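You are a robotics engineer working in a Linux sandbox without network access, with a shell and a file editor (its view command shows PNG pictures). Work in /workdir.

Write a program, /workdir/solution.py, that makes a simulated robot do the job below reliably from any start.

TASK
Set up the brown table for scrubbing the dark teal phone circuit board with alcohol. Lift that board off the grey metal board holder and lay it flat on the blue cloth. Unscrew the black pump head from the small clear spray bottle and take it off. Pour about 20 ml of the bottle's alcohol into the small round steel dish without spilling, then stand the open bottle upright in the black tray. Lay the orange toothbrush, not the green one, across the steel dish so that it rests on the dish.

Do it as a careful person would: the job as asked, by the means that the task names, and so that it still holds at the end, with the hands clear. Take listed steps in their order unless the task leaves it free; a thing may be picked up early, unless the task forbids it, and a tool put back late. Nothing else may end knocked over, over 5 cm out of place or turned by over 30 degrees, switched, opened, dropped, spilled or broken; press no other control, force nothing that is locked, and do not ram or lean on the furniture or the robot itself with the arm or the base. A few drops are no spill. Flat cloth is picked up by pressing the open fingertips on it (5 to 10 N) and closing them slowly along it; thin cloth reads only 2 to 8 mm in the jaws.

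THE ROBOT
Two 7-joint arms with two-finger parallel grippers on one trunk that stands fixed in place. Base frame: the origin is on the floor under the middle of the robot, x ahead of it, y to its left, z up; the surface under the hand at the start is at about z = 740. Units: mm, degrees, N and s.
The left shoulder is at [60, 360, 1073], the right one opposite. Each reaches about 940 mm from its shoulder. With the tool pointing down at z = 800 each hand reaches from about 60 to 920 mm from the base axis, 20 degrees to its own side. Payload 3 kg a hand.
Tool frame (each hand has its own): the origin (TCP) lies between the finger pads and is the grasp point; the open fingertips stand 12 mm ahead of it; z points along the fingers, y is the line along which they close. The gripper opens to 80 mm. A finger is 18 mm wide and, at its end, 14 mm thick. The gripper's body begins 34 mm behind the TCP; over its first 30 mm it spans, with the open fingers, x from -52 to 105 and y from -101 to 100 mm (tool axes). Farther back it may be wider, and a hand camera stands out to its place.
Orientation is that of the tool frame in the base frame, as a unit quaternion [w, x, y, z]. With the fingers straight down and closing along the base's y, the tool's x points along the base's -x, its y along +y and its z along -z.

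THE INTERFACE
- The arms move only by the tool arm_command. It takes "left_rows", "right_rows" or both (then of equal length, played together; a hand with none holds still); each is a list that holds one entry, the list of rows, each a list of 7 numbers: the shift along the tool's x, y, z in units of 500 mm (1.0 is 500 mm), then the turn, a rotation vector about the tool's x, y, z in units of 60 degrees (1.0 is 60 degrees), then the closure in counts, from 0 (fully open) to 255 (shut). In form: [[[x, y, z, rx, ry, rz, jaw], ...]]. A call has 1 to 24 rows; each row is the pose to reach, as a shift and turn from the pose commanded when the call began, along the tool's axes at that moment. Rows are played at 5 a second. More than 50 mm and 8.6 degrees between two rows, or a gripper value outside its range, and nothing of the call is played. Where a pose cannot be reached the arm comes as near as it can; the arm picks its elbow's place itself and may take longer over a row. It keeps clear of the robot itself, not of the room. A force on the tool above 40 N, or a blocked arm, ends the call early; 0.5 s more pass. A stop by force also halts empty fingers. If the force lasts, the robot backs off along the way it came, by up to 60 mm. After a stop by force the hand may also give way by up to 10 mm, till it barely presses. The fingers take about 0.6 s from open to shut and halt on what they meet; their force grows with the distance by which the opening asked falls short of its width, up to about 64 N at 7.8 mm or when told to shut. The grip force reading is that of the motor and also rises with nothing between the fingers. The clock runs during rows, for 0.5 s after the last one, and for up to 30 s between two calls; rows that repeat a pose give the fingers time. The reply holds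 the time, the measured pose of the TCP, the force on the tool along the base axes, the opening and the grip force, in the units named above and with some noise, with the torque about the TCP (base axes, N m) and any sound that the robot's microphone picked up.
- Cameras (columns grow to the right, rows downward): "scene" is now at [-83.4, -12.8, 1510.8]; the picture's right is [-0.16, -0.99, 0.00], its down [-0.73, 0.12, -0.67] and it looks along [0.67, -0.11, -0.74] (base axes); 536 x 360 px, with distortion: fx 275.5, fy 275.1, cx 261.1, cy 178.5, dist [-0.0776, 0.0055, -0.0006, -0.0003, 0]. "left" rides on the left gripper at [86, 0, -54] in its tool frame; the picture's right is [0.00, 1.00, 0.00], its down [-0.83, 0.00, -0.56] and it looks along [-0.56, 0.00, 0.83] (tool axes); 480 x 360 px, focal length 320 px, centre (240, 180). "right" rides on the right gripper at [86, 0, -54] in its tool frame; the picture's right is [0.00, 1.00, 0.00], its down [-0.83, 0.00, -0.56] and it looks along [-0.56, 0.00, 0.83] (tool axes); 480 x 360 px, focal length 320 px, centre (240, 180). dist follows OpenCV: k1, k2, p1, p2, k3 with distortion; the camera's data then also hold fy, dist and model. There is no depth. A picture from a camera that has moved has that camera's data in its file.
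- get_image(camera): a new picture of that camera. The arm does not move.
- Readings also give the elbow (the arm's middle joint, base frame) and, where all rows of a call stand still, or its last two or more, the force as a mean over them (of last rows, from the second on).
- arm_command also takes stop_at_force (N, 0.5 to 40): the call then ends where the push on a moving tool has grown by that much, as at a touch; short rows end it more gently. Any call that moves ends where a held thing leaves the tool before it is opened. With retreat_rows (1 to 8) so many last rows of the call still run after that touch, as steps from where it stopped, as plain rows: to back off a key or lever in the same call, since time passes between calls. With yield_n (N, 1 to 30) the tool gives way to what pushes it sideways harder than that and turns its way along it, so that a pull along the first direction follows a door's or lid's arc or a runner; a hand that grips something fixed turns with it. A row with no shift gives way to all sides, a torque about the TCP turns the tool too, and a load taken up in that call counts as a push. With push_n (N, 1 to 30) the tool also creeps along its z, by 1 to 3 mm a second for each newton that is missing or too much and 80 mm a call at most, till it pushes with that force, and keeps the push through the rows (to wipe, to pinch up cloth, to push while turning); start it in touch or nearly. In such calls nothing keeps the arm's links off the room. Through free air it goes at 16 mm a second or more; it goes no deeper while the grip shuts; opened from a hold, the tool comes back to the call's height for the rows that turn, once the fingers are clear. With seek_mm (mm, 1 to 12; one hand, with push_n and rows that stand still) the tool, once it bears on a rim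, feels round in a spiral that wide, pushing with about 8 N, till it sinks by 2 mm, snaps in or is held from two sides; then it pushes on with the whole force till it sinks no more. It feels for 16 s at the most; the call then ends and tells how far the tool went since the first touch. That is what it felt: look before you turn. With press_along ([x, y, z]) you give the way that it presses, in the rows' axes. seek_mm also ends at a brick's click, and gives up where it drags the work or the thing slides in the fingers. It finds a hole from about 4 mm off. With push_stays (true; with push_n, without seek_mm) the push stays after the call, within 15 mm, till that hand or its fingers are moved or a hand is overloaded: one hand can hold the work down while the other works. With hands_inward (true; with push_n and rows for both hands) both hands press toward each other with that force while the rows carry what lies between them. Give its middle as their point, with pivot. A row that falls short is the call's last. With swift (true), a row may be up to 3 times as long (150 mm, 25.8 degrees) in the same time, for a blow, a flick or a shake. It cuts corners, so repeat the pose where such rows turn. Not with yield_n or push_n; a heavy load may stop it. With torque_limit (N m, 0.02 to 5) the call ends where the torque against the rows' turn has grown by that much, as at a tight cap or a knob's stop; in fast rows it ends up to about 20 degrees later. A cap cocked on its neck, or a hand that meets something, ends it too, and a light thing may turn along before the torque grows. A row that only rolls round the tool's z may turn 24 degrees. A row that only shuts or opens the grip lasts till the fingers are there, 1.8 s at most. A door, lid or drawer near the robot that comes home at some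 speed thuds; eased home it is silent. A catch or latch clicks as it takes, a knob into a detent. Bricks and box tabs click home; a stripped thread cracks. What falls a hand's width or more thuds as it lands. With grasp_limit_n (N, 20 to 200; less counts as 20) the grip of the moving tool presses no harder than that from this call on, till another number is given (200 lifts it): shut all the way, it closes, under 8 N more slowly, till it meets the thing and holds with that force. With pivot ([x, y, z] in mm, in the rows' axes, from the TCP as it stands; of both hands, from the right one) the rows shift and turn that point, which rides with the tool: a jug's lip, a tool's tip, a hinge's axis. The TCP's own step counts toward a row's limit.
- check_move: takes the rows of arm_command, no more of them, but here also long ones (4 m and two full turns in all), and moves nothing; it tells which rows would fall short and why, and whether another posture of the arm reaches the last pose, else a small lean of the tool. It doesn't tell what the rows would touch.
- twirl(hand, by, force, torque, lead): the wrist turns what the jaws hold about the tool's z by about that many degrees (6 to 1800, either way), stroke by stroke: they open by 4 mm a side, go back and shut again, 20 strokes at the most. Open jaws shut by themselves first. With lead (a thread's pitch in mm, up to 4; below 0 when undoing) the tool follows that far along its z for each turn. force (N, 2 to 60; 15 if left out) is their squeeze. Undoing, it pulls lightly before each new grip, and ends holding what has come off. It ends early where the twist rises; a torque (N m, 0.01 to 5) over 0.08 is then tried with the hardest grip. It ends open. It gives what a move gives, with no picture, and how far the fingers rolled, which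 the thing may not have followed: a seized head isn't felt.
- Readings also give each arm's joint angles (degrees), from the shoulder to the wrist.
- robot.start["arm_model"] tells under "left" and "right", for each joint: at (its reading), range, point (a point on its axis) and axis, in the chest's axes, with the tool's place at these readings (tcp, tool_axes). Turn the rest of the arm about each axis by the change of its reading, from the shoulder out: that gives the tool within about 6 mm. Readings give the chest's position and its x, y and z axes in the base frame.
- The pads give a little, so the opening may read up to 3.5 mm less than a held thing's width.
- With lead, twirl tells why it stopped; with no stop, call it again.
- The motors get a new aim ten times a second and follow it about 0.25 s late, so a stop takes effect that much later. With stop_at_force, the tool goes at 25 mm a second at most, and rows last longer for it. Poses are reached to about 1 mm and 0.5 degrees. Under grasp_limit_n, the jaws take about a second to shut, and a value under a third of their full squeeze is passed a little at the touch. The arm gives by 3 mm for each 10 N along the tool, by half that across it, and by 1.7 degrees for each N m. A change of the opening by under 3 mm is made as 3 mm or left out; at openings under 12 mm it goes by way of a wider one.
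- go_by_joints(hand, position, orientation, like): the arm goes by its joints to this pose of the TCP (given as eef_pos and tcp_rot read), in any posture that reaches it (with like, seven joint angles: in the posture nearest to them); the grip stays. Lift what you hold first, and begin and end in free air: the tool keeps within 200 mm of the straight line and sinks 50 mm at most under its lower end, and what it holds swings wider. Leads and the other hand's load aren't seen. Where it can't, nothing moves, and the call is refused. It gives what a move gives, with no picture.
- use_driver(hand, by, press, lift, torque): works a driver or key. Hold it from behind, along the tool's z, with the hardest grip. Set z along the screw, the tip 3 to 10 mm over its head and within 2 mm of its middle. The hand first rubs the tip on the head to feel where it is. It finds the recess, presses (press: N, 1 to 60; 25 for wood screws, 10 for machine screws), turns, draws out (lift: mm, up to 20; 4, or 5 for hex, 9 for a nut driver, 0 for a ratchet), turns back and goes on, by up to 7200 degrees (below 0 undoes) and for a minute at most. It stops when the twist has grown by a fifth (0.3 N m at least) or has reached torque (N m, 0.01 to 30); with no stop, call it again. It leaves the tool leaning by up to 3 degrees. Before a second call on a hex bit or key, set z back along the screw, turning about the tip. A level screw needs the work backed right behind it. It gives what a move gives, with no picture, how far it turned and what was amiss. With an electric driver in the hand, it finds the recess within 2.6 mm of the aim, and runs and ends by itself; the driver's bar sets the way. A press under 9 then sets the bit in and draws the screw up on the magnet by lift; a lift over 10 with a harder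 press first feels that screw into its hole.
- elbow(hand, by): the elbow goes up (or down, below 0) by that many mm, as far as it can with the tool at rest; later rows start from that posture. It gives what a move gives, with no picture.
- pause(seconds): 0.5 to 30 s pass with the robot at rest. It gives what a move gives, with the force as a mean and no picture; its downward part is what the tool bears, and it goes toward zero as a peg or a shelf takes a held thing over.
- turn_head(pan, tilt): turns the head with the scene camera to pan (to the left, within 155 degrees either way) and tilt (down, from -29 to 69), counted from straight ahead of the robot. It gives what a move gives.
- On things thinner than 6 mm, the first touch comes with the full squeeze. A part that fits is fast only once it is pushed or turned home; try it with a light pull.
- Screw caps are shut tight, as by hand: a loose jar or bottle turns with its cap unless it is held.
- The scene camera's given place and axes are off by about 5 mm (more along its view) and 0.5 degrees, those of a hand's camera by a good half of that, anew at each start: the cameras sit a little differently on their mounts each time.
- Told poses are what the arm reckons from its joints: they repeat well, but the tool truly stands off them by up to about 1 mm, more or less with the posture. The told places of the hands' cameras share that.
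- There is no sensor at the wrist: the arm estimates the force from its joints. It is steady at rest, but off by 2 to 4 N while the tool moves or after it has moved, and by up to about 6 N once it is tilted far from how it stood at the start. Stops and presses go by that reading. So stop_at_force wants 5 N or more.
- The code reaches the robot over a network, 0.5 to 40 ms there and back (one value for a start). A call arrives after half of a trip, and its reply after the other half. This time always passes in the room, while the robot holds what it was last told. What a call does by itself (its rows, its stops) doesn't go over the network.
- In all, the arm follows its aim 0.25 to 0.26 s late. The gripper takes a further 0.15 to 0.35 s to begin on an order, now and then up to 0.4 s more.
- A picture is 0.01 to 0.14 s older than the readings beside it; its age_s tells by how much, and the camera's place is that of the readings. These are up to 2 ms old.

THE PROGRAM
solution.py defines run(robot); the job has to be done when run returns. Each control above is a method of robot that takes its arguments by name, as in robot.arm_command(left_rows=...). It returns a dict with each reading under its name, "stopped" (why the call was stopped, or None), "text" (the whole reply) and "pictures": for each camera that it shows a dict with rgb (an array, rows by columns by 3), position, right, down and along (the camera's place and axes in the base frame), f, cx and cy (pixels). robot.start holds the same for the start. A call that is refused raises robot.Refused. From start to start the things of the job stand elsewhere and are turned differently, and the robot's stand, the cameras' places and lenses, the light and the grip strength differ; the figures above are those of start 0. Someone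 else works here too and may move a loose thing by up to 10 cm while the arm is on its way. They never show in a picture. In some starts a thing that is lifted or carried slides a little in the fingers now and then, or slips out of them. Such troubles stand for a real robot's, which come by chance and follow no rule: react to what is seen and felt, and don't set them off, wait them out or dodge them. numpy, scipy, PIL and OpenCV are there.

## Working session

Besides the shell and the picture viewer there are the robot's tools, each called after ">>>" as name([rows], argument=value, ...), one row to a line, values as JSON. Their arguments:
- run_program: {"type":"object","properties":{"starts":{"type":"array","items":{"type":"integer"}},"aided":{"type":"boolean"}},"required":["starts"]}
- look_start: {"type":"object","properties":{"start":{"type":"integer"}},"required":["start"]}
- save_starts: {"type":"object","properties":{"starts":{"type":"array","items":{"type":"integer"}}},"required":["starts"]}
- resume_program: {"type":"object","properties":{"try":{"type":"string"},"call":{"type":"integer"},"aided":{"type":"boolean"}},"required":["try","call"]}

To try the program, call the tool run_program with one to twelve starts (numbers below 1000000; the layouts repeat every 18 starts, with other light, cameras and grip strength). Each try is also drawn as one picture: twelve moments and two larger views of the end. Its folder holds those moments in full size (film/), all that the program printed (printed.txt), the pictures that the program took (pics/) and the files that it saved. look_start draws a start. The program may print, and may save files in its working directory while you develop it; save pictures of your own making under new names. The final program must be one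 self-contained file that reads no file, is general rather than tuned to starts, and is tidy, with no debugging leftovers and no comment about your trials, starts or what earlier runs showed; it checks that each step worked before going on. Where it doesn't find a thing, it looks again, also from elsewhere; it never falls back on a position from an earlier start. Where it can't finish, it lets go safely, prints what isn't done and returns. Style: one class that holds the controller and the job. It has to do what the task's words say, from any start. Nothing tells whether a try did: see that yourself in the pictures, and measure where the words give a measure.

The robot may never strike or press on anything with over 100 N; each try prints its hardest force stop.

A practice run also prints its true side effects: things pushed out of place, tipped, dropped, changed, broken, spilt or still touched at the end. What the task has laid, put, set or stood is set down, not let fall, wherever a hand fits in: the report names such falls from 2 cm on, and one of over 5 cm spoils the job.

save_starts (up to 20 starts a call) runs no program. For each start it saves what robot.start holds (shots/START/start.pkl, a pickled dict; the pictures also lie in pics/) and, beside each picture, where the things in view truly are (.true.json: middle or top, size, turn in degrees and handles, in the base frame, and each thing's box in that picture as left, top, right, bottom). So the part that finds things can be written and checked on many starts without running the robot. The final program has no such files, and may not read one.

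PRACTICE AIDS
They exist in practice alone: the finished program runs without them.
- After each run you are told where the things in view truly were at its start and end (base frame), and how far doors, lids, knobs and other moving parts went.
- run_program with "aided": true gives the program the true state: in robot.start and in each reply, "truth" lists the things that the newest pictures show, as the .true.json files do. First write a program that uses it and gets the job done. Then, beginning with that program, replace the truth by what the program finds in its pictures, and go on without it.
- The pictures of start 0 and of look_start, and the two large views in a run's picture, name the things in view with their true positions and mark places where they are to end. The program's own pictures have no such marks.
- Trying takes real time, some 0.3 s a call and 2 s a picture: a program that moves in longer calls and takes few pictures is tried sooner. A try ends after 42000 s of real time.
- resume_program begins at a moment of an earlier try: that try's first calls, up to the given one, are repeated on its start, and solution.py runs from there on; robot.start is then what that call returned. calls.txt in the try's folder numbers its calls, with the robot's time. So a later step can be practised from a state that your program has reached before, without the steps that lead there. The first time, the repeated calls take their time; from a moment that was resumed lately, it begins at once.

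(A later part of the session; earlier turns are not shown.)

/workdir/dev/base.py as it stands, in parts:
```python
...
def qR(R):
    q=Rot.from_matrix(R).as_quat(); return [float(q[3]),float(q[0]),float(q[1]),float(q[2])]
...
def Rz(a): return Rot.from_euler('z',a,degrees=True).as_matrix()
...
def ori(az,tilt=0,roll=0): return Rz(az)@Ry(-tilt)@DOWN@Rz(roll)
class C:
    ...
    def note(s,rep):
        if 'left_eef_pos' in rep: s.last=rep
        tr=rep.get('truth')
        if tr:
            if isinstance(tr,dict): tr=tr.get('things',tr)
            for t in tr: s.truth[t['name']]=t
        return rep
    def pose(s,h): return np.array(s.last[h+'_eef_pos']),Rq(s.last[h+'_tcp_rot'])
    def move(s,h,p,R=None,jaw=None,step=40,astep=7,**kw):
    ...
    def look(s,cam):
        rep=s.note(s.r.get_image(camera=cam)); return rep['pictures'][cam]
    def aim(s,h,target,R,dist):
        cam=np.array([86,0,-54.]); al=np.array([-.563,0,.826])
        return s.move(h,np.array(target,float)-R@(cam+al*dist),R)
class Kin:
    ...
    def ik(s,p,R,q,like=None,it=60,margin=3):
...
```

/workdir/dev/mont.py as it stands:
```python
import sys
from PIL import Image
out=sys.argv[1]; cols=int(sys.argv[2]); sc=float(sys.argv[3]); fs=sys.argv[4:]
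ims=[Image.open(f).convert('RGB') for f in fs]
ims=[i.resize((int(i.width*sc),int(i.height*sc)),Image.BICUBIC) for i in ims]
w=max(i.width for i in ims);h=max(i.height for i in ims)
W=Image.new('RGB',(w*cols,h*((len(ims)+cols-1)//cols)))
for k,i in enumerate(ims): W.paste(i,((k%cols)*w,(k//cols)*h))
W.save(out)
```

```bash
cd /workdir; cat > dev/t1.py <<'EOF'
exec(open('/workdir/dev/base.py').read())
np.set_printoptions(suppress=True,precision=0,linewidth=200)
s=pickle.load(open('shots/0/start.pkl','rb'))
L=Kin(s['arm_model']['left']);Rr=Kin(s['arm_model']['right'])
rng=np.random.default_rng(0)
def best(K,p,R,n=14):
    sols=[]
    for k in range(n):
        q0=np.array([rng.uniform(-60,90),rng.uniform(0,70),rng.uniform(-80,80),rng.uniform(60,150),rng.uniform(-140,140),rng.uniform(0,140),rng.uniform(-190,100)])
        q,e,P=K.ik(np.array(p,float),R,q0,like=[10,20,0,115,0,55,-45],it=40)
        if e<1:
            m=np.minimum(q-K.rng[:,0],K.rng[:,1]-q).min()
            if P[3][2]>1100: sols.append((m,q,P))
    sols.sort(key=lambda a:-a[0])
    return sols
for pos in [(450,0,900),(550,0,900),(650,0,900),(600,100,900),(600,-100,900)]:
  for az in [-60,-90,-110,-130]:
    for tilt,roll in [(90,0),(75,0),(90,180)]:
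        so=best(L,pos,ori(az,tilt,roll),8)
        if so: print(pos,az,tilt,roll,round(so[0][0]),so[0][1],'elbow',so[0][2][3],'wrist',so[0][2][4])
EOF
time python3 dev/t1.py
```

```text
(450, 0, 900) -60 90 0 10 [  40.   18.   -6.  150.  154.   81. -173.] elbow [ 201.  252. 1347.] wrist [338. 174. 987.]
(450, 0, 900) -60 75 0 12 [  17.   12.   19.  147.  152.   54. -173.] elbow [ 190.  292. 1365.] wrist [ 353.  148. 1038.]
(450, 0, 900) -60 90 180 25 [-38.  47.  62. 146. 139.  56. -25.] elbow [ 306.  462. 1261.] wrist [378. 198. 980.]
(450, 0, 900) -90 90 0 37 [ -46.   62.   69.  137.   85.   35. -171.] elbow [ 318.  519. 1195.] wrist [436. 207. 987.]
(450, 0, 900) -90 75 0 35 [   2.   19.   25.  139.  106.   59. -159.] elbow [ 231.  318. 1348.] wrist [ 418.  179. 1033.]
(450, 0, 900) -90 90 180 36 [-19.  32.  41. 138. 102.  66.  11.] elbow [ 287.  380. 1307.] wrist [433. 207. 986.]
(450, 0, 900) -110 90 0 47 [   7.   31.   13.  127.   86.   84. -157.] elbow [ 289.  313. 1302.] wrist [489. 206. 981.]
(450, 0, 900) -110 75 0 44 [  12.   23.   12.  130.   83.   71. -151.] elbow [ 252.  303. 1331.] wrist [ 472.  183. 1028.]
(450, 0, 900) -110 90 180 47 [ 10.  31.  10. 127.  87.  86.  23.] elbow [ 286.  305. 1302.] wrist [489. 206. 981.]
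(450, 0, 900) -130 90 0 59 [   2.   40.   19.  113.   64.   91. -149.] elbow [ 321.  322. 1266.] wrist [548. 188. 975.]
(450, 0, 900) -130 75 0 57 [  27.   31.   -5.  117.   69.   89. -149.] elbow [ 269.  261. 1303.] wrist [ 532.  167. 1027.]
(450, 0, 900) -130 90 180 61 [ 16.  38.   4. 112.  70.  98.  29.] elbow [ 309.  284. 1271.] wrist [551. 186. 977.]
(550, 0, 900) -60 90 0 23 [   3.   28.   23.  134.  141.   68. -176.] elbow [ 275.  315. 1315.] wrist [441. 176. 988.]
(550, 0, 900) -60 75 0 22 [  23.   21.    7.  132.  142.   51. -165.] elbow [ 230.  276. 1339.] wrist [ 441.  143. 1036.]
(550, 0, 900) -60 90 180 28 [-18.  36.  43. 132. 136.  60.  -4.] elbow [ 301.  378. 1293.] wrist [452. 183. 988.]
(550, 0, 900) -90 90 0 52 [  12.   33.    7.  122.  105.   79. -157.] elbow [ 294.  299. 1292.] wrist [515. 207. 981.]
(550, 0, 900) -90 75 0 42 [ -38.   57.   67.  124.   68.   25. -145.] elbow [ 328.  474. 1221.] wrist [ 500.  181. 1023.]
(550, 0, 900) -90 90 180 53 [-17.  41.  38. 121.  93.  63.  21.] elbow [ 319.  385. 1270.] wrist [518. 207. 982.]
(550, 0, 900) -110 90 0 58 [   5.   41.   13.  108.   81.   86. -148.] elbow [ 327.  319. 1257.] wrist [577. 210. 975.]
(550, 0, 900) -110 75 0 63 [  10.   34.   10.  111.   76.   74. -143.] elbow [ 299.  304. 1289.] wrist [ 563.  189. 1022.]
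(550, 0, 900) -110 90 180 57 [  0.  42.  18. 108.  78.  83.  32.] elbow [ 330.  333. 1255.] wrist [576. 211. 974.]
(550, 0, 900) -130 90 0 48 [   9.   51.   10.   90.   66.  100. -141.] elbow [ 351.  302. 1210.] wrist [641. 194. 968.]
(550, 0, 900) -130 75 0 53 [  -3.   46.   26.   96.   50.   82. -136.] elbow [ 340.  338. 1239.] wrist [ 621.  180. 1014.]
(550, 0, 900) -130 90 180 47 [ 1. 52. 20. 91. 60. 96. 41.] elbow [ 357.  329. 1205.] wrist [639. 196. 966.]
(650, 0, 900) -60 75 0 32 [  20.   31.    6.  114.  132.   47. -157.] elbow [ 278.  272. 1300.] wrist [ 530.  138. 1032.]
(650, 0, 900) -60 90 180 37 [-18.  47.  43. 114. 127.  49.   2.] elbow [ 336.  389. 1246.] wrist [544. 178. 988.]
(650, 0, 900) -90 90 0 55 [   8.   44.    9.  102.   99.   77. -147.] elbow [ 334.  309. 1242.] wrist [603. 207. 974.]
(650, 0, 900) -90 75 0 59 [   1.   40.   21.  104.   86.   57. -140.] elbow [ 323.  327. 1264.] wrist [ 594.  182. 1019.]
(650, 0, 900) -90 90 180 55 [ 14.  44.   2. 102. 102.  80.  33.] elbow [ 329.  289. 1244.] wrist [602. 207. 974.]
(650, 0, 900) -110 90 0 44 [   2.   55.   16.   84.   75.   86. -137.] elbow [ 363.  327. 1190.] wrist [664. 215. 964.]
(650, 0, 900) -110 75 0 50 [   1.   49.   20.   89.   64.   73. -132.] elbow [ 349.  329. 1222.] wrist [ 652.  196. 1011.]
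(650, 0, 900) -110 90 180 45 [ 9. 54.  6. 84. 82. 92. 42.] elbow [ 358.  302. 1194.] wrist [665. 215. 965.]
(650, 0, 900) -130 90 0 28 [   4.   71.   18.   56.   59.  105. -125.] elbow [ 382.  313. 1102.] wrist [728. 205. 951.]
(650, 0, 900) -130 75 0 37 [   3.   62.   21.   65.   47.   94. -126.] elbow [ 374.  316. 1151.] wrist [ 715.  189. 1003.]
(650, 0, 900) -130 90 180 28 [  5.  71.  16.  56.  60. 106.  54.] elbow [ 381.  310. 1102.] wrist [728. 204. 951.]
(600, 100, 900) -60 90 0 35 [   5.   27.    7.  133.  129.   74. -166.] elbow [ 276.  330. 1316.] wrist [479. 269. 985.]
(600, 100, 900) -60 75 0 39 [  -2.   23.   18.  131.  125.   52. -161.] elbow [ 254.  340. 1335.] wrist [ 487.  240. 1034.]
(600, 100, 900) -60 90 180 45 [-48.  54.  61. 128. 113.  43.  -4.] elbow [ 300.  518. 1228.] wrist [502. 283. 988.]
(600, 100, 900) -90 90 0 56 [   3.   36.    4.  117.   94.   85. -153.] elbow [ 312.  343. 1280.] wrist [560. 307. 978.]
(600, 100, 900) -90 75 0 55 [  -9.   31.   19.  119.   84.   65. -147.] elbow [ 290.  367. 1305.] wrist [ 552.  281. 1024.]
(600, 100, 900) -90 90 180 57 [ -1.  36.   7. 117.  93.  84.  27.] elbow [ 312.  353. 1280.] wrist [560. 307. 978.]
(600, 100, 900) -110 90 0 53 [ -10.   46.   18.  101.   68.   90. -144.] elbow [ 342.  385. 1236.] wrist [622. 312. 971.]
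(600, 100, 900) -110 75 0 61 [  -7.   38.   16.  106.   64.   79. -141.] elbow [ 319.  367. 1272.] wrist [ 610.  290. 1019.]
(600, 100, 900) -110 90 180 55 [  3.  44.   2. 101.  77.  98.  34.] elbow [ 339.  341. 1241.] wrist [624. 311. 973.]
(600, 100, 900) -130 90 0 41 [ -11.   58.   23.   82.   50.  103. -135.] elbow [ 368.  386. 1177.] wrist [686. 298. 963.]
(600, 100, 900) -130 75 0 52 [   1.   47.    9.   87.   51.   97. -140.] elbow [ 347.  342. 1227.] wrist [ 674.  277. 1018.]
(600, 100, 900) -130 90 180 44 [  2.  55.   6.  81.  61. 110.  40.] elbow [ 366.  342. 1185.] wrist [690. 295. 967.]
(600, -100, 900) -60 90 0 17 [  17.   38.   18.  114.  147.   59. -174.] elbow [ 296.  259. 1275.] wrist [489.  75. 987.]
(600, -100, 900) -60 75 0 18 [  33.   33.    4.  111.  146.   42. -162.] elbow [ 257.  224. 1295.] wrist [ 487.   41. 1034.]
(600, -100, 900) -60 90 180 24 [ -9.  50.  47. 112. 140.  47.  -9.] elbow [ 345.  345. 1232.] wrist [509.  86. 987.]
(600, -100, 900) -90 90 0 56 [  17.   43.   11.  103.  108.   70. -151.] elbow [ 318.  262. 1247.] wrist [557. 107. 977.]
(600, -100, 900) -90 75 0 61 [  22.   38.   10.  104.  101.   56. -143.] elbow [ 296.  252. 1271.] wrist [ 547.   82. 1021.]
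(600, -100, 900) -90 90 180 55 [ 13.  44.  17. 103. 106.  67.  28.] elbow [ 325.  275. 1245.] wrist [558. 107. 977.]
(600, -100, 900) -110 90 0 45 [   8.   54.   21.   89.   79.   76. -139.] elbow [ 353.  290. 1199.] wrist [617. 114. 966.]
(600, -100, 900) -110 75 0 50 [   4.   49.   29.   92.   66.   61. -132.] elbow [ 344.  301. 1224.] wrist [ 602.   96. 1010.]
(600, -100, 900) -110 90 180 47 [13. 52. 14. 89. 84. 80. 40.] elbow [ 347.  273. 1203.] wrist [617. 114. 967.]
(600, -100, 900) -130 90 0 29 [   4.   70.   33.   65.   52.   90. -125.] elbow [ 377.  294. 1117.] wrist [678. 105. 950.]
(600, -100, 900) -130 75 0 36 [   3.   63.   34.   72.   42.   80. -122.] elbow [ 369.  297. 1158.] wrist [664.  91. 999.]
(600, -100, 900) -130 90 180 34 [ 27.  65.  -8.  63.  85. 107.  50.] elbow [ 351.  223. 1130.] wrist [682. 102. 957.]
real	0m3.830s
user	0m3.995s
sys	0m0.040s
```

```bash
cd /workdir; cat >> dev/base.py <<'EOF'
def gapjaw(g): return float(np.clip(255*(1-g/80),0,255))
def show(rep,h):
    print('  >',rep['t'],rep['stopped'],rep[h+'_eef_pos'],rep[h+'_force'],rep[h+'_ft_torque'],'gap',rep[h+'_finger_gap'],rep[h+'_gripper_force'],{k:v for k,v in rep.items() if not k.startswith(('left_','right_','chest','head','left j','right j')) and k not in('text','truth','pictures','t','stopped')})
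def tr(rep,*names):
    for t in rep.get('truth',[]):
        if t['name'] in names: print('   T',t)
EOF
cat > solution.py <<'EOF'
exec(open('/workdir/dev/base.py').read())
def run(robot):
    c=C(robot)
    bo=np.array(c.truth['small spray bottle']['centre'])
    # left hand to side pose
    S=np.array([560,-50,885.])
    RL=ori(-100,90)
    q=[5,38,12,112,90,83,-152]
    rep=c.note(robot.go_by_joints(hand='left',position=list(S-RL[:,2]*150),orientation=qR(RL),like=q)); print(rep['text'])
    c.look('scene')
    c.aim('right',S-RL[:,2]*170,ori(30,20),260); c.look('right')
    c.aim('right',S-RL[:,2]*160,ori(80,-20),160); c.look('right')
    c.move('right',[450,-100,1000],ori(45))
    c.move('left',S-RL[:,2]*250,RL)
    c.move('right',[bo[0],bo[1],930],ori(45),jaw=gapjaw(50)); c.look('right')
    c.move('right',[bo[0],bo[1],843],ori(45),step=20); c.look('right')
    show(c.move('right',[bo[0],bo[1],843],jaw=255,grasp_limit_n=40),'right')
    show(c.move('right',[bo[0],bo[1],900],step=20),'right')
    show(c.move('right',S+[0,0,103-38],step=30),'right')
    tr(c.note(robot.get_image(camera='left')),'small spray bottle','spray pump head')
    c.move('left',S-RL[:,2]*60,RL); c.look('left')
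    show(c.move('left',S,RL,step=20),'left'); c.look('left')
    show(c.move('left',S,RL,jaw=255,grasp_limit_n=60),'left'); c.look('left'); c.look('right'); c.look('scene')
    rep=c.note(robot.twirl(hand='right',by=-720,force=40,lead=-3,torque=1.5)); print(rep['text']); 
    tr(c.note(robot.get_image(camera='right')),'small spray bottle','spray pump head')
    c.look('scene')
EOF
```

```text
(no output)
```

>>> run_program(starts=[0], aided=true)

```text
start 0: the program ran to its end; ended at 60 s after 27 calls; force stops 0; side effects: spray bottle is still touched; spray bottle/cap is still touched; picture: runs/004_start0/film.png
truly, at the start (base frame, mm): phone mainboard middle [549.0, 350.0, 766.0], turned -90.0 degrees; microfibre cloth middle [703.0, 48.0, 743.0], its own corners [[605.0, 141.0, 743.0], [609.0, -45.0, 743.0], [795.0, -42.0, 743.0], [791.0, 143.0, 743.0]], 100% lying open; small spray bottle middle [528.0, 0.0, 792.0], turned -90.0 degrees; steel parts dish middle [447.0, 62.0, 749.0], turned -167.0 degrees; black board tray top [694.0, -191.0, 744.0], turned -112.0 degrees; toothbrush middle [438.0, -250.0, 748.0], turned -76.0 degrees; spray pump head middle [528.0, 0.0, 800.0], turned -90.0 degrees; right holder jaw middle [549.0, 321.0, 757.0], slid to 0.0 (shut -4.0, open 16.0); flat precision screwdriver middle [756.0, 194.0, 746.0], turned 14.0 degrees; cross precision screwdriver middle [771.0, 240.0, 746.0], turned -6.0 degrees; circuit board holder middle [529.0, 350.0, 752.0], turned -90.0 degrees; left holder jaw middle [549.0, 379.0, 757.0], slid to 0.0 (shut -4.0, open 16.0); holder screw knob middle [549.0, 393.0, 751.0], turned to 0.0 degrees (shut -480.0, open 1920.0); cotton swab middle [726.0, 368.0,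 742.0], turned -96.0 degrees; chip clamp slider middle [501.0, 395.0, 757.0], slid to 0.0 (shut 0.0, open 20.0); cotton swab middle [688.0, 429.0, 742.0], turned -138.0 degrees
truly, at the end (base frame, mm): phone mainboard middle [549.0, 350.0, 766.0], turned -90.0 degrees; microfibre cloth middle [703.0, 48.0, 743.0], its own corners [[605.0, 141.0, 743.0], [609.0, -45.0, 743.0], [795.0, -42.0, 743.0], [791.0, 143.0, 743.0]], 100% lying open; small spray bottle middle [560.0, -50.0, 900.0], turned -87.0 degrees; steel parts dish middle [447.0, 62.0, 749.0], turned -167.0 degrees; black board tray top [694.0, -191.0, 744.0], turned -112.0 degrees; toothbrush middle [438.0, -250.0, 748.0], turned -76.0 degrees; spray pump head middle [560.0, -50.0, 918.0], turned 121.0 degrees; spray button middle [560.0, -50.0, 983.0], slid to -0.0 (shut 0.0, open 4.0); board tray middle [694.0, -191.0, 747.0], turned -112.0 degrees; right holder jaw middle [549.0, 321.0, 757.0], slid to 0.0 (shut -4.0, open 16.0); circuit board holder middle [529.0, 350.0, 752.0], turned -90.0 degrees; cleaner lid middle [759.0, -440.0, 856.0], turned to -0.0 degrees (shut 0.0, open 105.0); left holder jaw middle [549.0, 379.0, 757.0], slid to 0.0 (shut -4.0, open 16.0); ultrasonic cleaner middle [760.0, -440.0, 796.0], turned -90.0 degrees
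truly, parts that move: right holder jaw slides from -4 (shut) to 16 (open) mm: 0 at the start, 0 to 0 on the way, 0 at the end; left holder jaw slides from -4 (shut) to 16 (open) mm: 0 at the start, 0 to 0 on the way, 0 at the end; holder screw knob turns from -480 (shut) to 1920 (open) degrees: 0 at the start, 0 to 0 on the way, 0 at the end; chip clamp slider slides from 0 (shut) to 20 (open) mm: 0 at the start, 0 to 0 on the way, 0 at the end; spray button slides from 0 (shut) to 4 (open) mm: -0 at the start, -0 to -0 on the way, -0 at the end; chip clamp lever turns from 0 (shut) to 80 (open) degrees: 0 at the start, 0 to 0 on the way, 0 at the end; cleaner lid turns from 0 (shut) to 105 (open) degrees: -0 at the start, -0 to -0 on the way, -0 at the end
6
  > 16.4 None [528.0, -0.5, 843.6] [0.4, -0.8, 0.7] [-0.09, 0.16, -0.19] gap 24.6 0.0 {}
move right [528.   0. 900.] err [-0.7  0.2  0.2] 0.2 None [17.0, 21.6, 21.2, 118.2, -11.4, 42.1, 0.4] [-0.8, -0.9, -1.1] 24.2
  > 17.5 None [527.3, 0.2, 900.2] [-0.8, -0.9, -1.1] [-0.04, 0.05, -0.03] gap 24.2 37.2 {}
move right [560. -50. 950.] err [0.4 0.6 0.5] 0.0 None [11.7, 16.2, 21.0, 117.3, -7.6, 47.9, -8.0] [-0.4, 0.1, -1.1] 24.2
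  > 18.6 None [560.4, -49.4, 950.5] [-0.4, 0.1, -1.1] [-0.07, 0.01, -0.08] gap 24.2 37.4 {}
   T {'name': 'small spray bottle', 'centre': [560.0, -49.0, 899.0], 'size': [38.0, 38.0, 104.0], 'yaw': -90.0, 'tilt': 0, 'foot_top_z': [847.0, 951.0]}
   T {'name': 'spray pump head', 'centre': [560.0, -49.0, 907.0], 'size': [25.0, 25.0, 106.0], 'yaw': -90.0, 'tilt': 0, 'foot_top_z': [854.0, 961.0]}
move left [570.4   9.1 885. ] err [ 0.6 -0.5 -0.8] 0.3 None [3.9, 41.4, 13.0, 110.9, 89.5, 80.7, -151.9] [-1.1, 1.5, 2.1] 80.0
move left [560. -50. 885.] err [-0.3 -0.1  0.1] 0.1 None [7.7, 42.8, 16.1, 108.9, 93.5, 75.8, -152.1] [-1.2, 0.9, 2.1] 80.0
  > 21.3 None [559.7, -50.1, 885.1] [-1.2, 0.9, 2.1] [0.29, -0.19, 0.24] gap 80.0 0.1 {}
move left [560. -50. 885.] err [0.5 0.4 0.3] 0.2 None [7.6, 43.0, 16.0, 108.6, 93.1, 76.1, -151.8] [-2.3, 0.4, 1.8] 36.3
  > 22.5 None [560.5, -49.6, 885.3] [-2.3, 0.4, 1.8] [0.14, -0.28, 0.15] gap 36.3 64.2 {}
t: 60.3
left_eef_pos: [560.4, -50.0, 886.7]
left_tcp_rot: [-0.455, -0.542, -0.453, 0.542]
left_force: [-0.3, 0.5, 1.4]
left_ft_torque: [0.28, -0.22, -0.1]
left_finger_gap: 36.3
left_gripper_force: 64.0
left_joint angles: [7.6, 42.8, 16.1, 108.7, 93.1, 76.1, -151.7]
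left_elbow: [327.2, 300.9, 1251.0]
right_eef_pos: [559.8, -50.4, 960.0]
right_tcp_rot: [-0.004, 0.792, 0.611, 0.001]
right_force: [1.4, 1.4, 0.0]
right_ft_torque: [-0.18, 0.13, -0.05]
right_finger_gap: 24.2
right_gripper_force: 37.1
right_joint angles: [-17.7, 22.4, 52.3, 116.5, -22.0, 51.4, -208.8]
right_elbow: [238.9, -349.0, 1346.0]
chest position: [0.0, -0.0, 1073.0]
chest axes: [[1.0, 0.0, 0.0], [0.0, 1.0, 0.0], [0.0, 0.0, 1.0]]
head pan, tilt: [-9.1, 47.6]
fingers rolled: -570.0
strokes: 4
stopped: it has come off its thread and is still held
   T {'name': 'small spray bottle', 'centre': [560.0, -50.0, 900.0], 'size': [38.0, 38.0, 104.0], 'yaw': -87.0, 'tilt': 0, 'foot_top_z': [848.0, 952.0]}
   T {'name': 'spray pump head', 'centre': [560.0, -50.0, 918.0], 'size': [25.0, 25.0, 106.0], 'yaw': 121.0, 'tilt': 0, 'foot_top_z': [865.0, 971.0]}
```

```bash
cd /workdir; head -12 runs/004_start0/printed.txt | cut -c1-150; grep move runs/004_start0/printed.txt | head -7; cat runs/004_start0/calls.txt | tail -8; ls runs/004_start0/pics/*.png; python3 dev/mont.py pics/a.png 4 0.95 $(ls runs/004_start0/pics/*.png | grep -v 000_ )
```

```text
t: 4.7
left_eef_pos: [586.1, 98.2, 884.9]
left_tcp_rot: [-0.454, -0.542, -0.454, 0.542]
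left_force: [-1.5, 1.3, 0.7]
left_ft_torque: [0.09, -0.2, -0.09]
left_finger_gap: 80.0
left_gripper_force: 0.1
left_joint angles: [-2.6, 40.8, 9.0, 111.2, 82.1, 87.6, -151.3]
left_elbow: [328.1, 359.0, 1258.9]
right_eef_pos: [503.4, -215.0, 1047.0]
right_tcp_rot: [0.0, 0.0, 1.0, 0.0]
right_force: [1.3, 0.8, 0.5]
move right [ 492.8   61.6 1015.4] err [ 0.  0. -0.] 0.3 None [23.5, 6.2, 21.2, 126.3, -14.3, 29.3, 25.4] [0.0, -1.4, 2.6] 80.0
move right [591.8 130.1 959.8] err [ 0.4 -0.   0.4] 0.3 None [36.1, 55.8, 20.1, 48.9, -26.1, 95.3, -27.8] [1.0, -0.2, 0.3] 80.0
move right [ 450 -100 1000] err [-1.4 -0.8 -1.1] 0.3 None [12.2, -8.9, 21.4, 139.6, 4.1, 48.5, -14.3] [-0.1, -0.9, 1.7] 80.0
move left [603.4 196.2 885. ] err [-0.2  0.3  0.5] 0.1 None [-8.2, 42.3, 3.5, 107.5, 75.2, 95.9, -150.2] [-0.9, -0.1, 2.0] 80.0
move right [528.   0. 930.] err [0.4 0.  0.2] 0.1 None [16.2, 18.7, 22.2, 117.4, -9.7, 45.6, -0.8] [-0.1, -1.0, 1.3] 49.9
move right [528.   0. 843.] err [ 0.4  0.2 -1. ] 0.1 None [18.7, 28.4, 18.8, 118.1, -15.1, 35.8, 2.8] [0.0, -1.5, 1.2] 49.9
move right [528.   0. 843.] err [ 0.  -0.5  0.6] 0.1 None [18.6, 28.1, 18.9, 118.2, -15.0, 35.9, 2.7] [0.4, -0.8, 0.7] 24.6
20 21.3 s get_image
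21 22.5 s arm_command
22 22.5 s get_image
23 22.5 s get_image
24 22.5 s get_image
25 60.3 s twirl
26 60.3 s get_image
27 60.3 s get_image
runs/004_start0/pics/000_left.png
runs/004_start0/pics/000_right.png
runs/004_start0/pics/000_scene.png
runs/004_start0/pics/002_scene.png
runs/004_start0/pics/004_right.png
runs/004_start0/pics/006_right.png
runs/004_start0/pics/011_right.png
runs/004_start0/pics/013_right.png
runs/004_start0/pics/018_left.png
runs/004_start0/pics/020_left.png
runs/004_start0/pics/022_left.png
runs/004_start0/pics/025_left.png
runs/004_start0/pics/026_right.png
runs/004_start0/pics/027_scene.png
runs/004_start0/pics/030_right.png
runs/004_start0/pics/031_scene.png
```

View /workdir/pics/a.png

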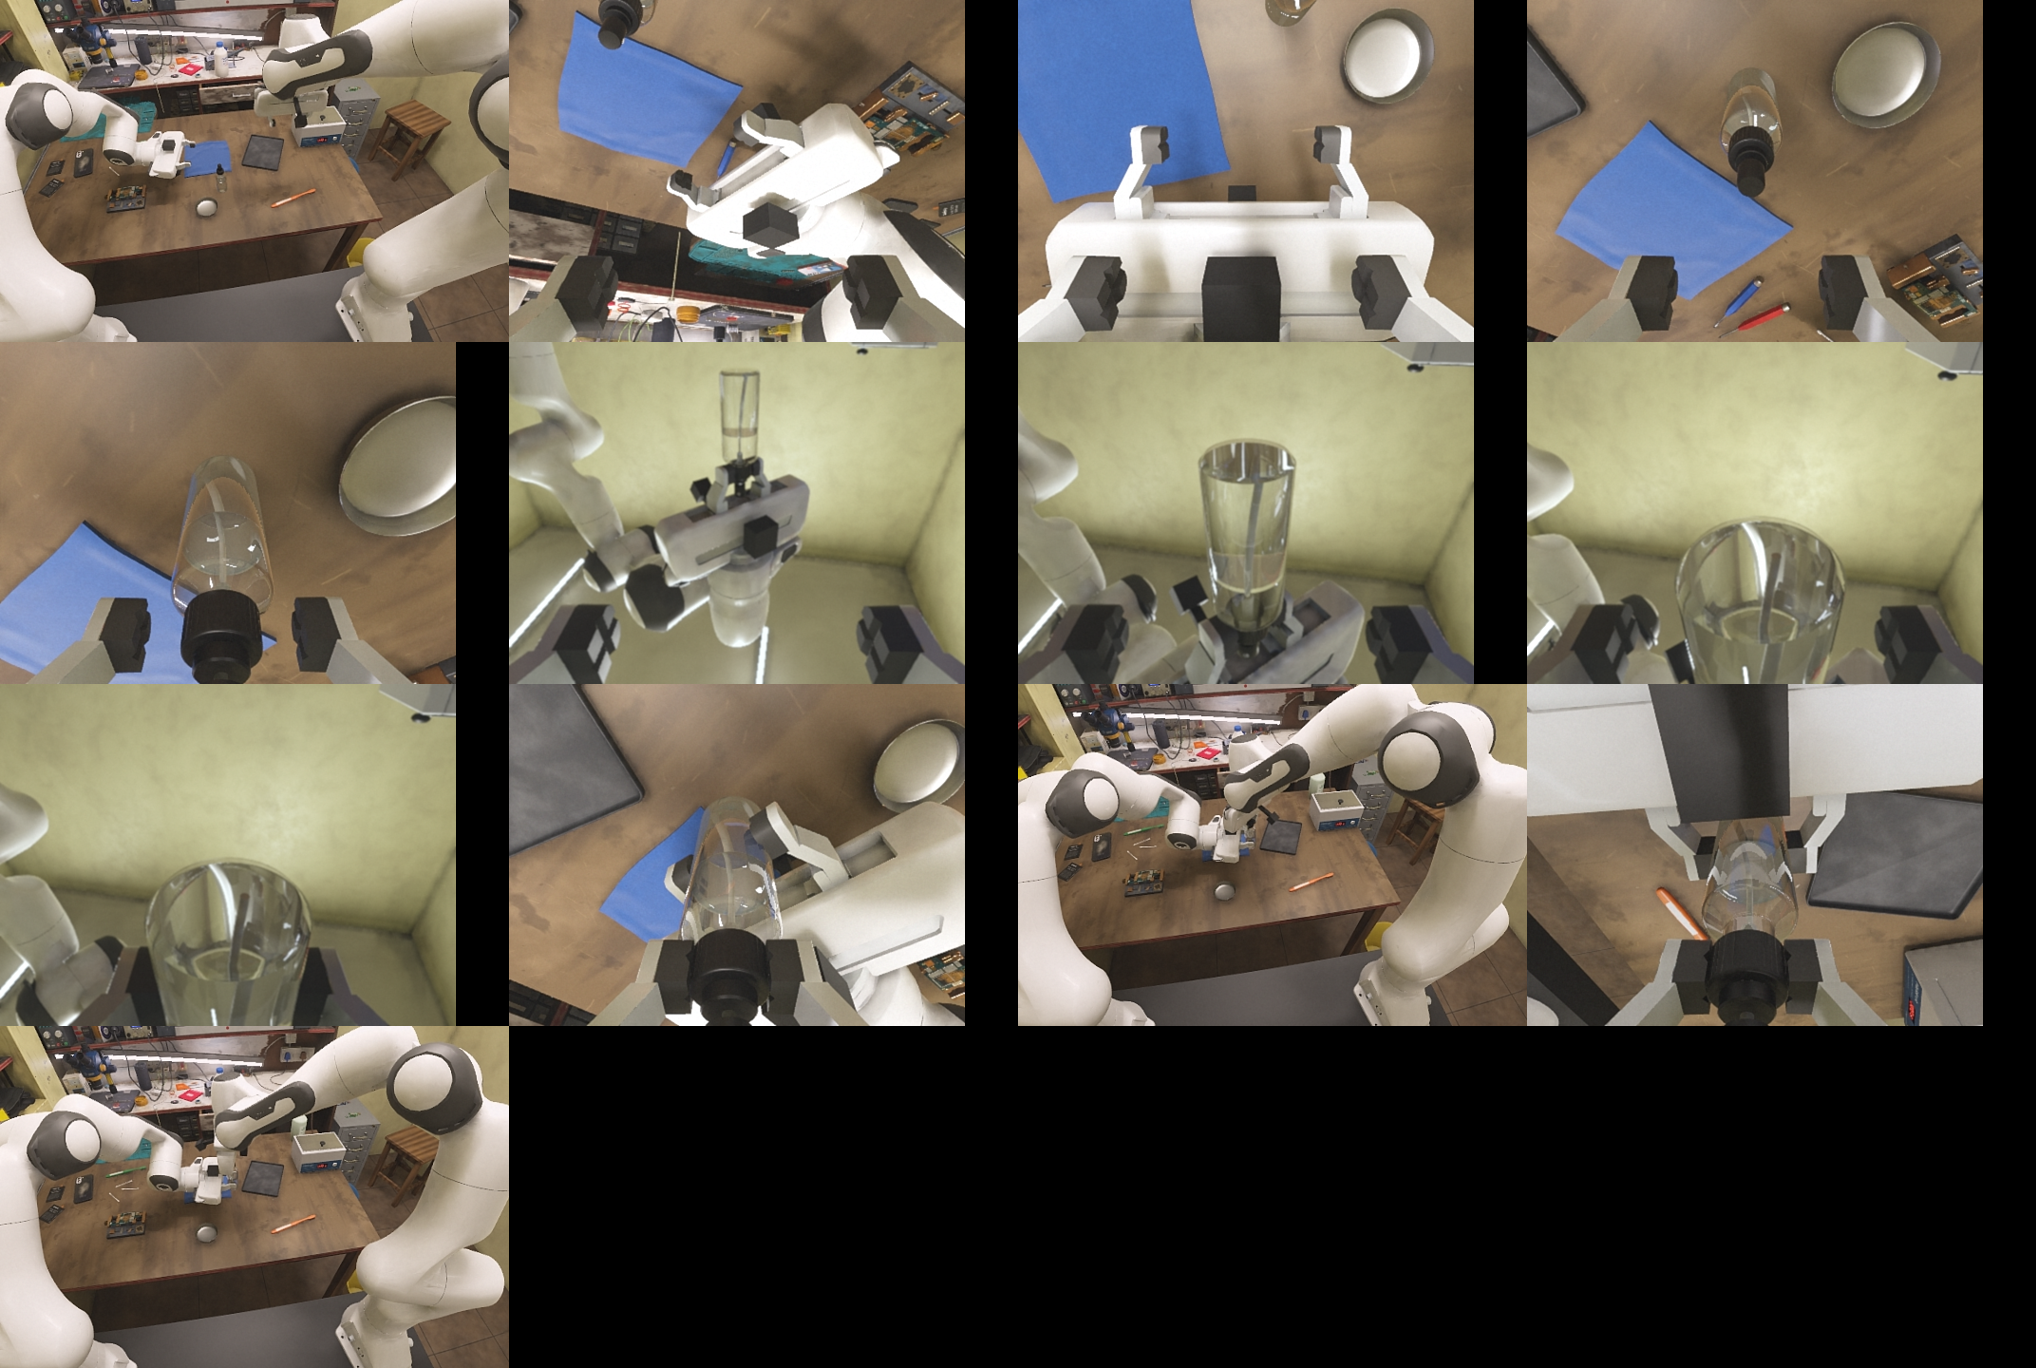

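```bash
cd /workdir; cat >> dev/base.py <<'EOF'
def goj(c,h,p,R,like):
    rep=c.note(c.r.go_by_joints(hand=h,position=[float(x) for x in p],orientation=qR(R),like=[float(x) for x in like]))
    print('goj',h,rep[h+'_eef_pos'],rep[h+'_joint angles'],rep['stopped']); return rep
def T(c,cam,*names): tr(c.note(c.r.get_image(camera=cam)),*names)
EOF
cat > solution.py <<'EOF'
exec(open('/workdir/dev/base.py').read())
def run(robot):
    c=C(robot); c.jaw={'left':255,'right':255}
    S=np.array([560,-50,885.]); RL=ori(-100,90)
    p,R=c.pose('right')
    show(c.move('right',p-[0,0,10],step=1,stop_at_force=5),'right')
    T(c,'scene','spray pump head')
    p,R=c.pose('right')
    show(c.move('right',p,jaw=gapjaw(50)),'right')
    T(c,'right','spray pump head')
    c.move('right',p+[0,0,70])
    c.move('right',p+[0,-200,80],ori(-90,0))
    RR=ori(90,90,180)
    G=np.array([560,-50,955.])
    goj(c,'right',G-RR[:,2]*170,RR,[5,35,10,115,-90,80,-28])
    T(c,'right','spray pump head')
    c.move('right',G-RR[:,2]*60,RR); c.look('right')
    c.move('right',G,RR,step=15); c.look('right')
    show(c.move('right',G,RR,jaw=255,grasp_limit_n=30),'right')
    show(c.move('right',G+[0,0,20],RR,step=5),'right')
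    show(c.move('right',G+[0,0,115],RR,step=15),'right')
    T(c,'right','spray pump head'); c.look('scene')
    c.move('right',G+[0,-150,115],RR)
    c.move('right',[560,-330,900],ori(-90,0))
    T(c,'right','spray pump head')
    show(c.move('right',[560,-330,770],ori(-90,0)),'right')
    show(c.move('right',[560,-330,748],ori(-90,0),step=3,stop_at_force=6),'right')
    p,R=c.pose('right')
    show(c.move('right',p,jaw=gapjaw(50)),'right')
    c.move('right',p+[0,0,100])
    T(c,'right','spray pump head')
EOF
```

```text
(no output)
```

>>> resume_program(try="004_start0", call=25, aided=true)

```text
start 0: the program ran to its end; ended at 92 s after 25 calls; force stops 0; side effects: spray bottle is still touched; picture: runs/005_start0/film.png
truly, at the start (base frame, mm): phone mainboard middle [549.0, 350.0, 766.0], turned -90.0 degrees; microfibre cloth middle [703.0, 48.0, 743.0], its own corners [[605.0, 141.0, 743.0], [609.0, -45.0, 743.0], [795.0, -42.0, 743.0], [791.0, 143.0, 743.0]], 100% lying open; small spray bottle middle [528.0, 0.0, 792.0], turned -90.0 degrees; steel parts dish middle [447.0, 62.0, 749.0], turned -167.0 degrees; black board tray top [694.0, -191.0, 744.0], turned -112.0 degrees; toothbrush middle [438.0, -250.0, 748.0], turned -76.0 degrees; spray pump head middle [528.0, 0.0, 800.0], turned -90.0 degrees; right holder jaw middle [549.0, 321.0, 757.0], slid to 0.0 (shut -4.0, open 16.0); flat precision screwdriver middle [756.0, 194.0, 746.0], turned 14.0 degrees; cross precision screwdriver middle [771.0, 240.0, 746.0], turned -6.0 degrees; circuit board holder middle [529.0, 350.0, 752.0], turned -90.0 degrees; left holder jaw middle [549.0, 379.0, 757.0], slid to 0.0 (shut -4.0, open 16.0); holder screw knob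 middle [549.0, 393.0, 751.0], turned to 0.0 degrees (shut -480.0, open 1920.0); cotton swab middle [726.0, 368.0, 742.0], turned -96.0 degrees; chip clamp slider middle [501.0, 395.0, 757.0], slid to 0.0 (shut 0.0, open 20.0); cotton swab middle [688.0, 429.0, 742.0], turned -138.0 degrees
truly, at the end (base frame, mm): phone mainboard middle [549.0, 350.0, 766.0], turned -90.0 degrees; microfibre cloth middle [703.0, 48.0, 743.0], its own corners [[605.0, 141.0, 743.0], [609.0, -45.0, 743.0], [795.0, -42.0, 743.0], [791.0, 143.0, 743.0]], 100% lying open; small spray bottle middle [560.0, -50.0, 899.0], turned -87.0 degrees; steel parts dish middle [447.0, 62.0, 749.0], turned -167.0 degrees; black board tray top [694.0, -191.0, 744.0], turned -112.0 degrees; toothbrush middle [438.0, -250.0, 748.0], turned -76.0 degrees; spray pump head middle [560.0, -373.0, 753.0], turned -180.0 degrees; spray button middle [560.0, -308.0, 753.0], slid to -0.0 (shut 0.0, open 4.0); board tray middle [694.0, -191.0, 747.0], turned -112.0 degrees; ultrasonic cleaner middle [760.0, -440.0, 796.0], turned -90.0 degrees; flat precision screwdriver middle [756.0, 194.0, 746.0], turned 14.0 degrees; cross precision screwdriver middle [771.0, 240.0, 746.0], turned -6.0 degrees; right holder jaw middle [549.0, 321.0, 757.0], slid to 0.0 (shut -4.0, open 16.0); green bottle cap middle [945.0, -410.0, 896.0], turned -90.0 degrees; cleaning fluid bottle middle [945.0, -410.0, 820.0], turned -90.0 degrees; circuit board holder middle [529.0, 350.0, 752.0], turned -90.0 degrees
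truly, parts that move: right holder jaw slides from -4 (shut) to 16 (open) mm: 0 at the start, 0 to 0 on the way, 0 at the end; left holder jaw slides from -4 (shut) to 16 (open) mm: 0 at the start, 0 to 0 on the way, 0 at the end; holder screw knob turns from -480 (shut) to 1920 (open) degrees: 0 at the start, 0 to 0 on the way, 0 at the end; chip clamp slider slides from 0 (shut) to 20 (open) mm: 0 at the start, 0 to 0 on the way, 0 at the end; cleaner lid turns from 0 (shut) to 105 (open) degrees: -0 at the start, -0 to -0 on the way, -0 at the end; spray button slides from 0 (shut) to 4 (open) mm: -0 at the start, -0 to -0 on the way, -0 at the end; chip clamp lever turns from 0 (shut) to 80 (open) degrees: 0 at the start, 0 to 0 on the way, 0 at the end; cleaner start button slides from 0 (shut) to 2 (open) mm: -0 at the start, -0 to -0 on the way, -0 at the end
 None [559.9, -50.3, 955.0] [0.4, 1.7, 3.0] [-0.44, -0.24, -0.07] gap 24.2 24.6 {}
move right [560. -50. 975.] err [-0.2 -0.7  0.4] 0.5 None [-60.1, 86.6, 81.1, 132.3, 21.6, 20.1, 63.4] [1.6, 0.8, 2.4] 24.2
  > 80.3 None [559.8, -50.7, 975.4] [1.6, 0.8, 2.4] [-0.26, -0.17, 0.02] gap 24.2 25.5 {}
move right [ 560.  -50. 1070.] err [ 0.8  0.4 -0.1] 0.0 None [-61.7, 79.9, 91.0, 133.8, 26.1, 19.1, 70.9] [0.5, 0.7, 2.9] 24.2
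  > 82.2 None [560.8, -49.6, 1069.9] [0.5, 0.7, 2.9] [-0.4, -0.22, -0.06] gap 24.2 25.4 {}
   T {'name': 'spray pump head', 'centre': [561.0, -49.0, 1027.0], 'size': [25.0, 25.0, 106.0], 'yaw': 121.0, 'tilt': 0, 'foot_top_z': [974.0, 1080.0]}
move right [ 560. -200. 1070.] err [-0.8  0.   0. ] 0.0 None [-83.8, 76.9, 89.9, 136.6, 20.9, 38.8, 74.8] [0.9, 1.4, 5.2] 24.2
move right [ 560 -330  900] err [-0.4  0.1  0.3] 0.5 None [-56.1, 15.2, 58.3, 136.7, -21.8, 36.9, 109.2] [0.7, -0.5, 1.1] 24.2
   T {'name': 'spray pump head', 'centre': [559.0, -373.0, 900.0], 'size': [25.0, 25.0, 106.0], 'yaw': 179.0, 'tilt': 90, 'foot_top_z': [883.0, 917.0]}
move right [ 560 -330  770] err [-0.7  0.1  0.3] 0.3 None [-23.2, 29.8, 22.4, 133.6, -31.3, 21.6, 116.0] [-0.3, -1.0, 0.7] 24.2
  > 88.0 None [559.3, -329.9, 770.3] [-0.3, -1.0, 0.7] [0.03, -0.1, -0.22] gap 24.2 25.0 {}
move right [ 560 -330  748] err [-0.2  0.3  4.7] 0.3 stopped in row 8 (right hand): the force on the tool changed by as much as was asked; the commanded pose now lies on the row's line, as far along as the tool got [-12.1, 30.8, 12.3, 133.6, -21.9, 17.3, 109.2] [-0.5, -0.1, 0.7] 24.2
  > 90.1 stopped in row 8 (right hand): the force on the tool changed by as much as was asked; the commanded pose now lies on the row's line, as far along as the tool got [559.8, -329.7, 752.7] [-0.5, -0.1, 0.7] [0.1, 0.08, -0.17] gap 24.2 25.5 {'stopped in row 8 (right hand)': "the force on the tool changed by as much as was asked; the commanded pose now lies on the row's line, as far along as the tool got"}
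move right [ 559.8 -329.7  752.7] err [ 0.1 -0.1  0. ] 0.0 None [-12.1, 30.8, 12.3, 133.6, -21.9, 17.3, 109.1] [-0.5, -0.2, 0.8] 50.3
  > 91.2 None [559.9, -329.8, 752.7] [-0.5, -0.2, 0.8] [0.1, 0.08, -0.17] gap 50.3 0.0 {}
move right [ 559.8 -329.7  852.7] err [ 0.  -0.3 -0.1] 0.3 None [-15.4, 15.1, 17.9, 137.2, -9.5, 28.9, 99.9] [0.9, -0.9, -1.0] 50.3
   T {'name': 'spray pump head', 'centre': [560.0, -373.0, 753.0], 'size': [25.0, 25.0, 106.0], 'yaw': -180.0, 'tilt': 90, 'foot_top_z': [735.0, 770.0]}
```

```bash
cd /workdir; head -22 runs/005_start0/printed.txt | cut -c1-250; cat runs/005_start0/calls.txt | tail -3;  python3 dev/mont.py pics/a.png 4 0.9 $(ls runs/005_start0/pics/*.png | grep -v 000_ | tail -8)
```

```text
move right [559.8 -50.5 950.1] err [-0.1  0.   4.1] 0.2 stopped in row 9 (right hand): the force on the tool changed by as much as was asked; the commanded pose now lies on the row's line, as far along as the tool got [-17.3, 23.0, 51.8, 116.7, -22.7
  > 62.5 stopped in row 9 (right hand): the force on the tool changed by as much as was asked; the commanded pose now lies on the row's line, as far along as the tool got [559.7, -50.5, 954.2] [-1.7, 0.8, 0.5] [-0.28, -0.17, -0.09] gap 24.2 37.2 {'st
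   T {'name': 'spray pump head', 'centre': [560.0, -50.0, 912.0], 'size': [25.0, 25.0, 106.0], 'yaw': 121.0, 'tilt': 0, 'foot_top_z': [859.0, 965.0]}
move right [559.7 -50.5 954.2] err [0. 0. 0.] 0.0 None [-17.3, 23.0, 51.8, 116.7, -22.7, 50.8, -208.3] [-1.6, 0.8, 0.3] 49.9
  > 63.7 None [559.7, -50.5, 954.2] [-1.6, 0.8, 0.3] [-0.27, -0.17, -0.1] gap 49.9 0.1 {}
   T {'name': 'spray pump head', 'centre': [560.0, -50.0, 912.0], 'size': [25.0, 25.0, 106.0], 'yaw': 121.0, 'tilt': 0, 'foot_top_z': [859.0, 965.0]}
move right [ 559.7  -50.5 1024.2] err [-0.4 -0.9  0.8] 0.3 None [-29.7, 20.9, 66.4, 113.1, -21.6, 59.9, -208.8] [-0.5, -0.6, 0.7] 49.9
move right [ 559.7 -250.5 1034.2] err [ 1.   0.5 -0.4] 0.2 None [-62.0, 89.9, 111.7, 121.3, -78.0, 108.5, -208.9] [0.7, 1.4, 1.1] 49.9
goj right [559.5, -220.0, 954.6] [-82.9, 84.9, 76.5, 133.8, 10.3, 40.7, 69.3] None
   T {'name': 'spray pump head', 'centre': [560.0, -50.0, 912.0], 'size': [25.0, 25.0, 106.0], 'yaw': 121.0, 'tilt': 0, 'foot_top_z': [859.0, 965.0]}
move right [ 560. -110.  955.] err [-0.2 -0.3  0. ] 0.2 None [-68.7, 87.2, 77.9, 133.8, 15.6, 26.9, 65.7] [1.9, 0.2, 3.2] 49.9
move right [560. -50. 955.] err [0.2 0.7 0. ] 0.0 None [-59.5, 88.5, 79.2, 131.7, 20.8, 19.6, 61.7] [0.3, 0.1, 4.3] 49.9
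move right [560. -50. 955.] err [-0.1 -0.3  0. ] 0.2 None [-59.7, 88.4, 79.1, 131.8, 20.8, 19.7, 61.7] [0.4, 1.7, 3.0] 24.2
  > 78.8 None [559.9, -50.3, 955.0] [0.4, 1.7, 3.0] [-0.44, -0.24, -0.07] gap 24.2 24.6 {}
move right [560. -50. 975.] err [-0.2 -0.7  0.4] 0.5 None [-60.1, 86.6, 81.1, 132.3, 21.6, 20.1, 63.4] [1.6, 0.8, 2.4] 24.2
  > 80.3 None [559.8, -50.7, 975.4] [1.6, 0.8, 2.4] [-0.26, -0.17, 0.02] gap 24.2 25.5 {}
move right [ 560.  -50. 1070.] err [ 0.8  0.4 -0.1] 0.0 None [-61.7, 79.9, 91.0, 133.8, 26.1, 19.1, 70.9] [0.5, 0.7, 2.9] 24.2
  > 82.2 None [560.8, -49.6, 1069.9] [0.5, 0.7, 2.9] [-0.4, -0.22, -0.06] gap 24.2 25.4 {}
   T {'name': 'spray pump head', 'centre': [561.0, -49.0, 1027.0], 'size': [25.0, 25.0, 106.0], 'yaw': 121.0, 'tilt': 0, 'foot_top_z': [974.0, 1080.0]}
move right [ 560. -200. 1070.] err [-0.8  0.   0. ] 0.0 None [-83.8, 76.9, 89.9, 136.6, 20.9, 38.8, 74.8] [0.9, 1.4, 5.2] 24.2
move right [ 560 -330  900] err [-0.4  0.1  0.3] 0.5 None [-56.1, 15.2, 58.3, 136.7, -21.8, 36.9, 109.2] [0.7, -0.5, 1.1] 24.2
   T {'name': 'spray pump head', 'centre': [559.0, -373.0, 900.0], 'size': [25.0, 25.0, 106.0], 'yaw': 179.0, 'tilt': 90, 'foot_top_z': [883.0, 917.0]}
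48 91.2 s arm_command
49 92.3 s arm_command
50 92.3 s get_image
```

View /workdir/pics/a.png

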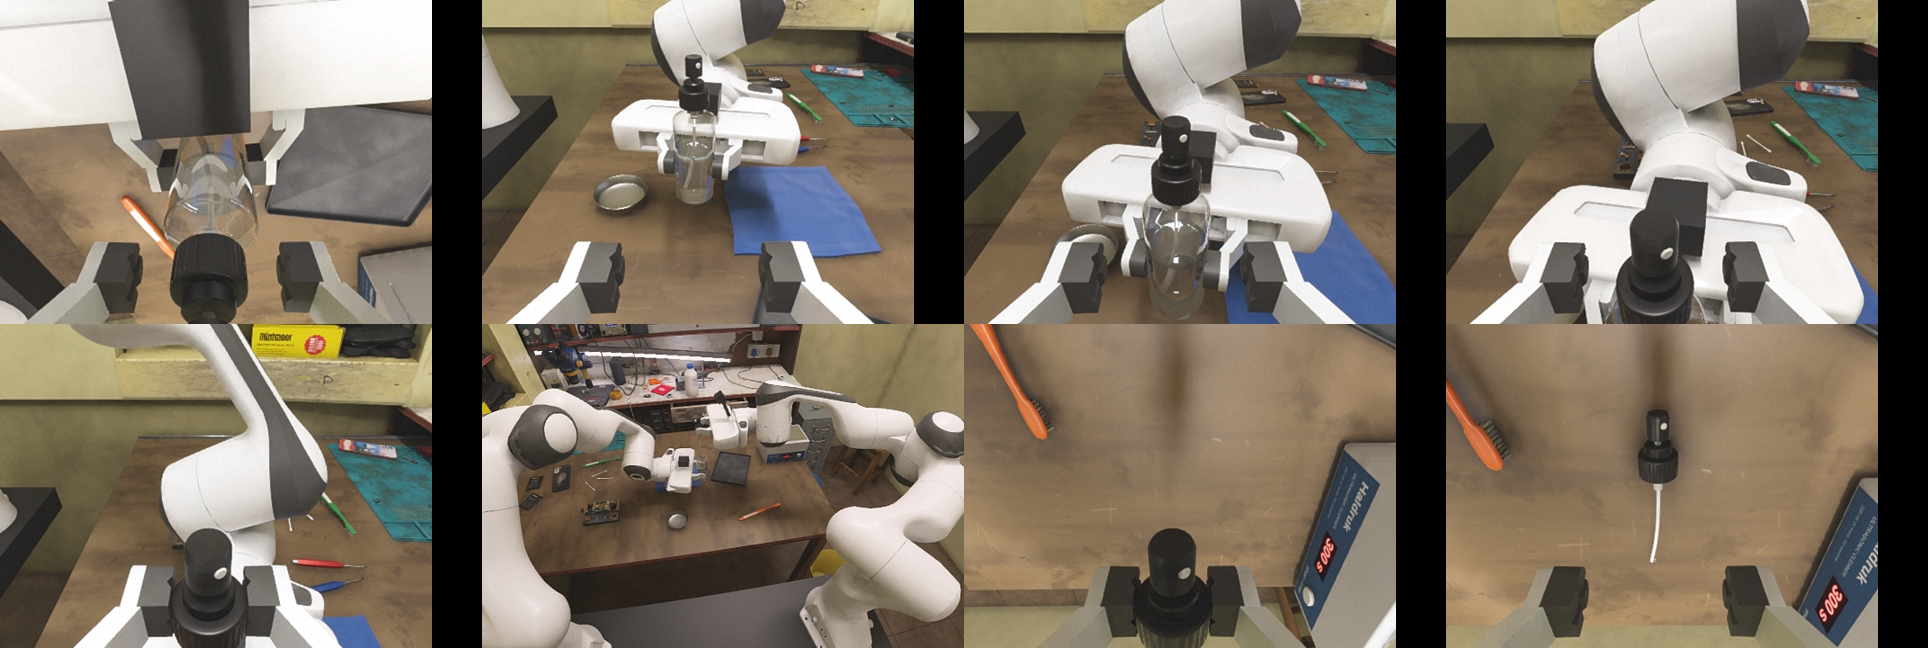

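```bash
cd /workdir; cat > solution.py <<'EOF'
exec(open('/workdir/dev/base.py').read())
def run(robot):
    c=C(robot); c.jaw={'left':255,'right':0}
    D=np.array([447,62,740.])
    c.move('right',[450,-200,950],ori(0))
    c.aim('right',D+[0,0,30],ori(70,15),230); c.look('right')
    az=-100; d=Rz(az)[:,0]
    def pose(th,h):
        R=ori(az,90-th); lip=D-d*10+[0,0,h]
        return lip-R@np.array([-66,0,9.]),R
    c.move('left',*pose(0,200)); c.look('right')
    c.move('left',*pose(30,130))
    c.move('left',*pose(55,85),astep=4); c.look('right')
    for th in [60,64,68,72,76,80,84]:
        h=25+104*np.cos(np.radians(th))
        c.move('left',*pose(th,h),astep=1)
        rep=c.note(robot.pause(seconds=2)); show(rep,'left')
        T(c,'right','small spray bottle','steel parts dish'); c.look('left')
    c.move('left',*pose(55,85),astep=4)
    c.move('left',*pose(0,200)); c.look('right')
EOF
```

```text
(no output)
```

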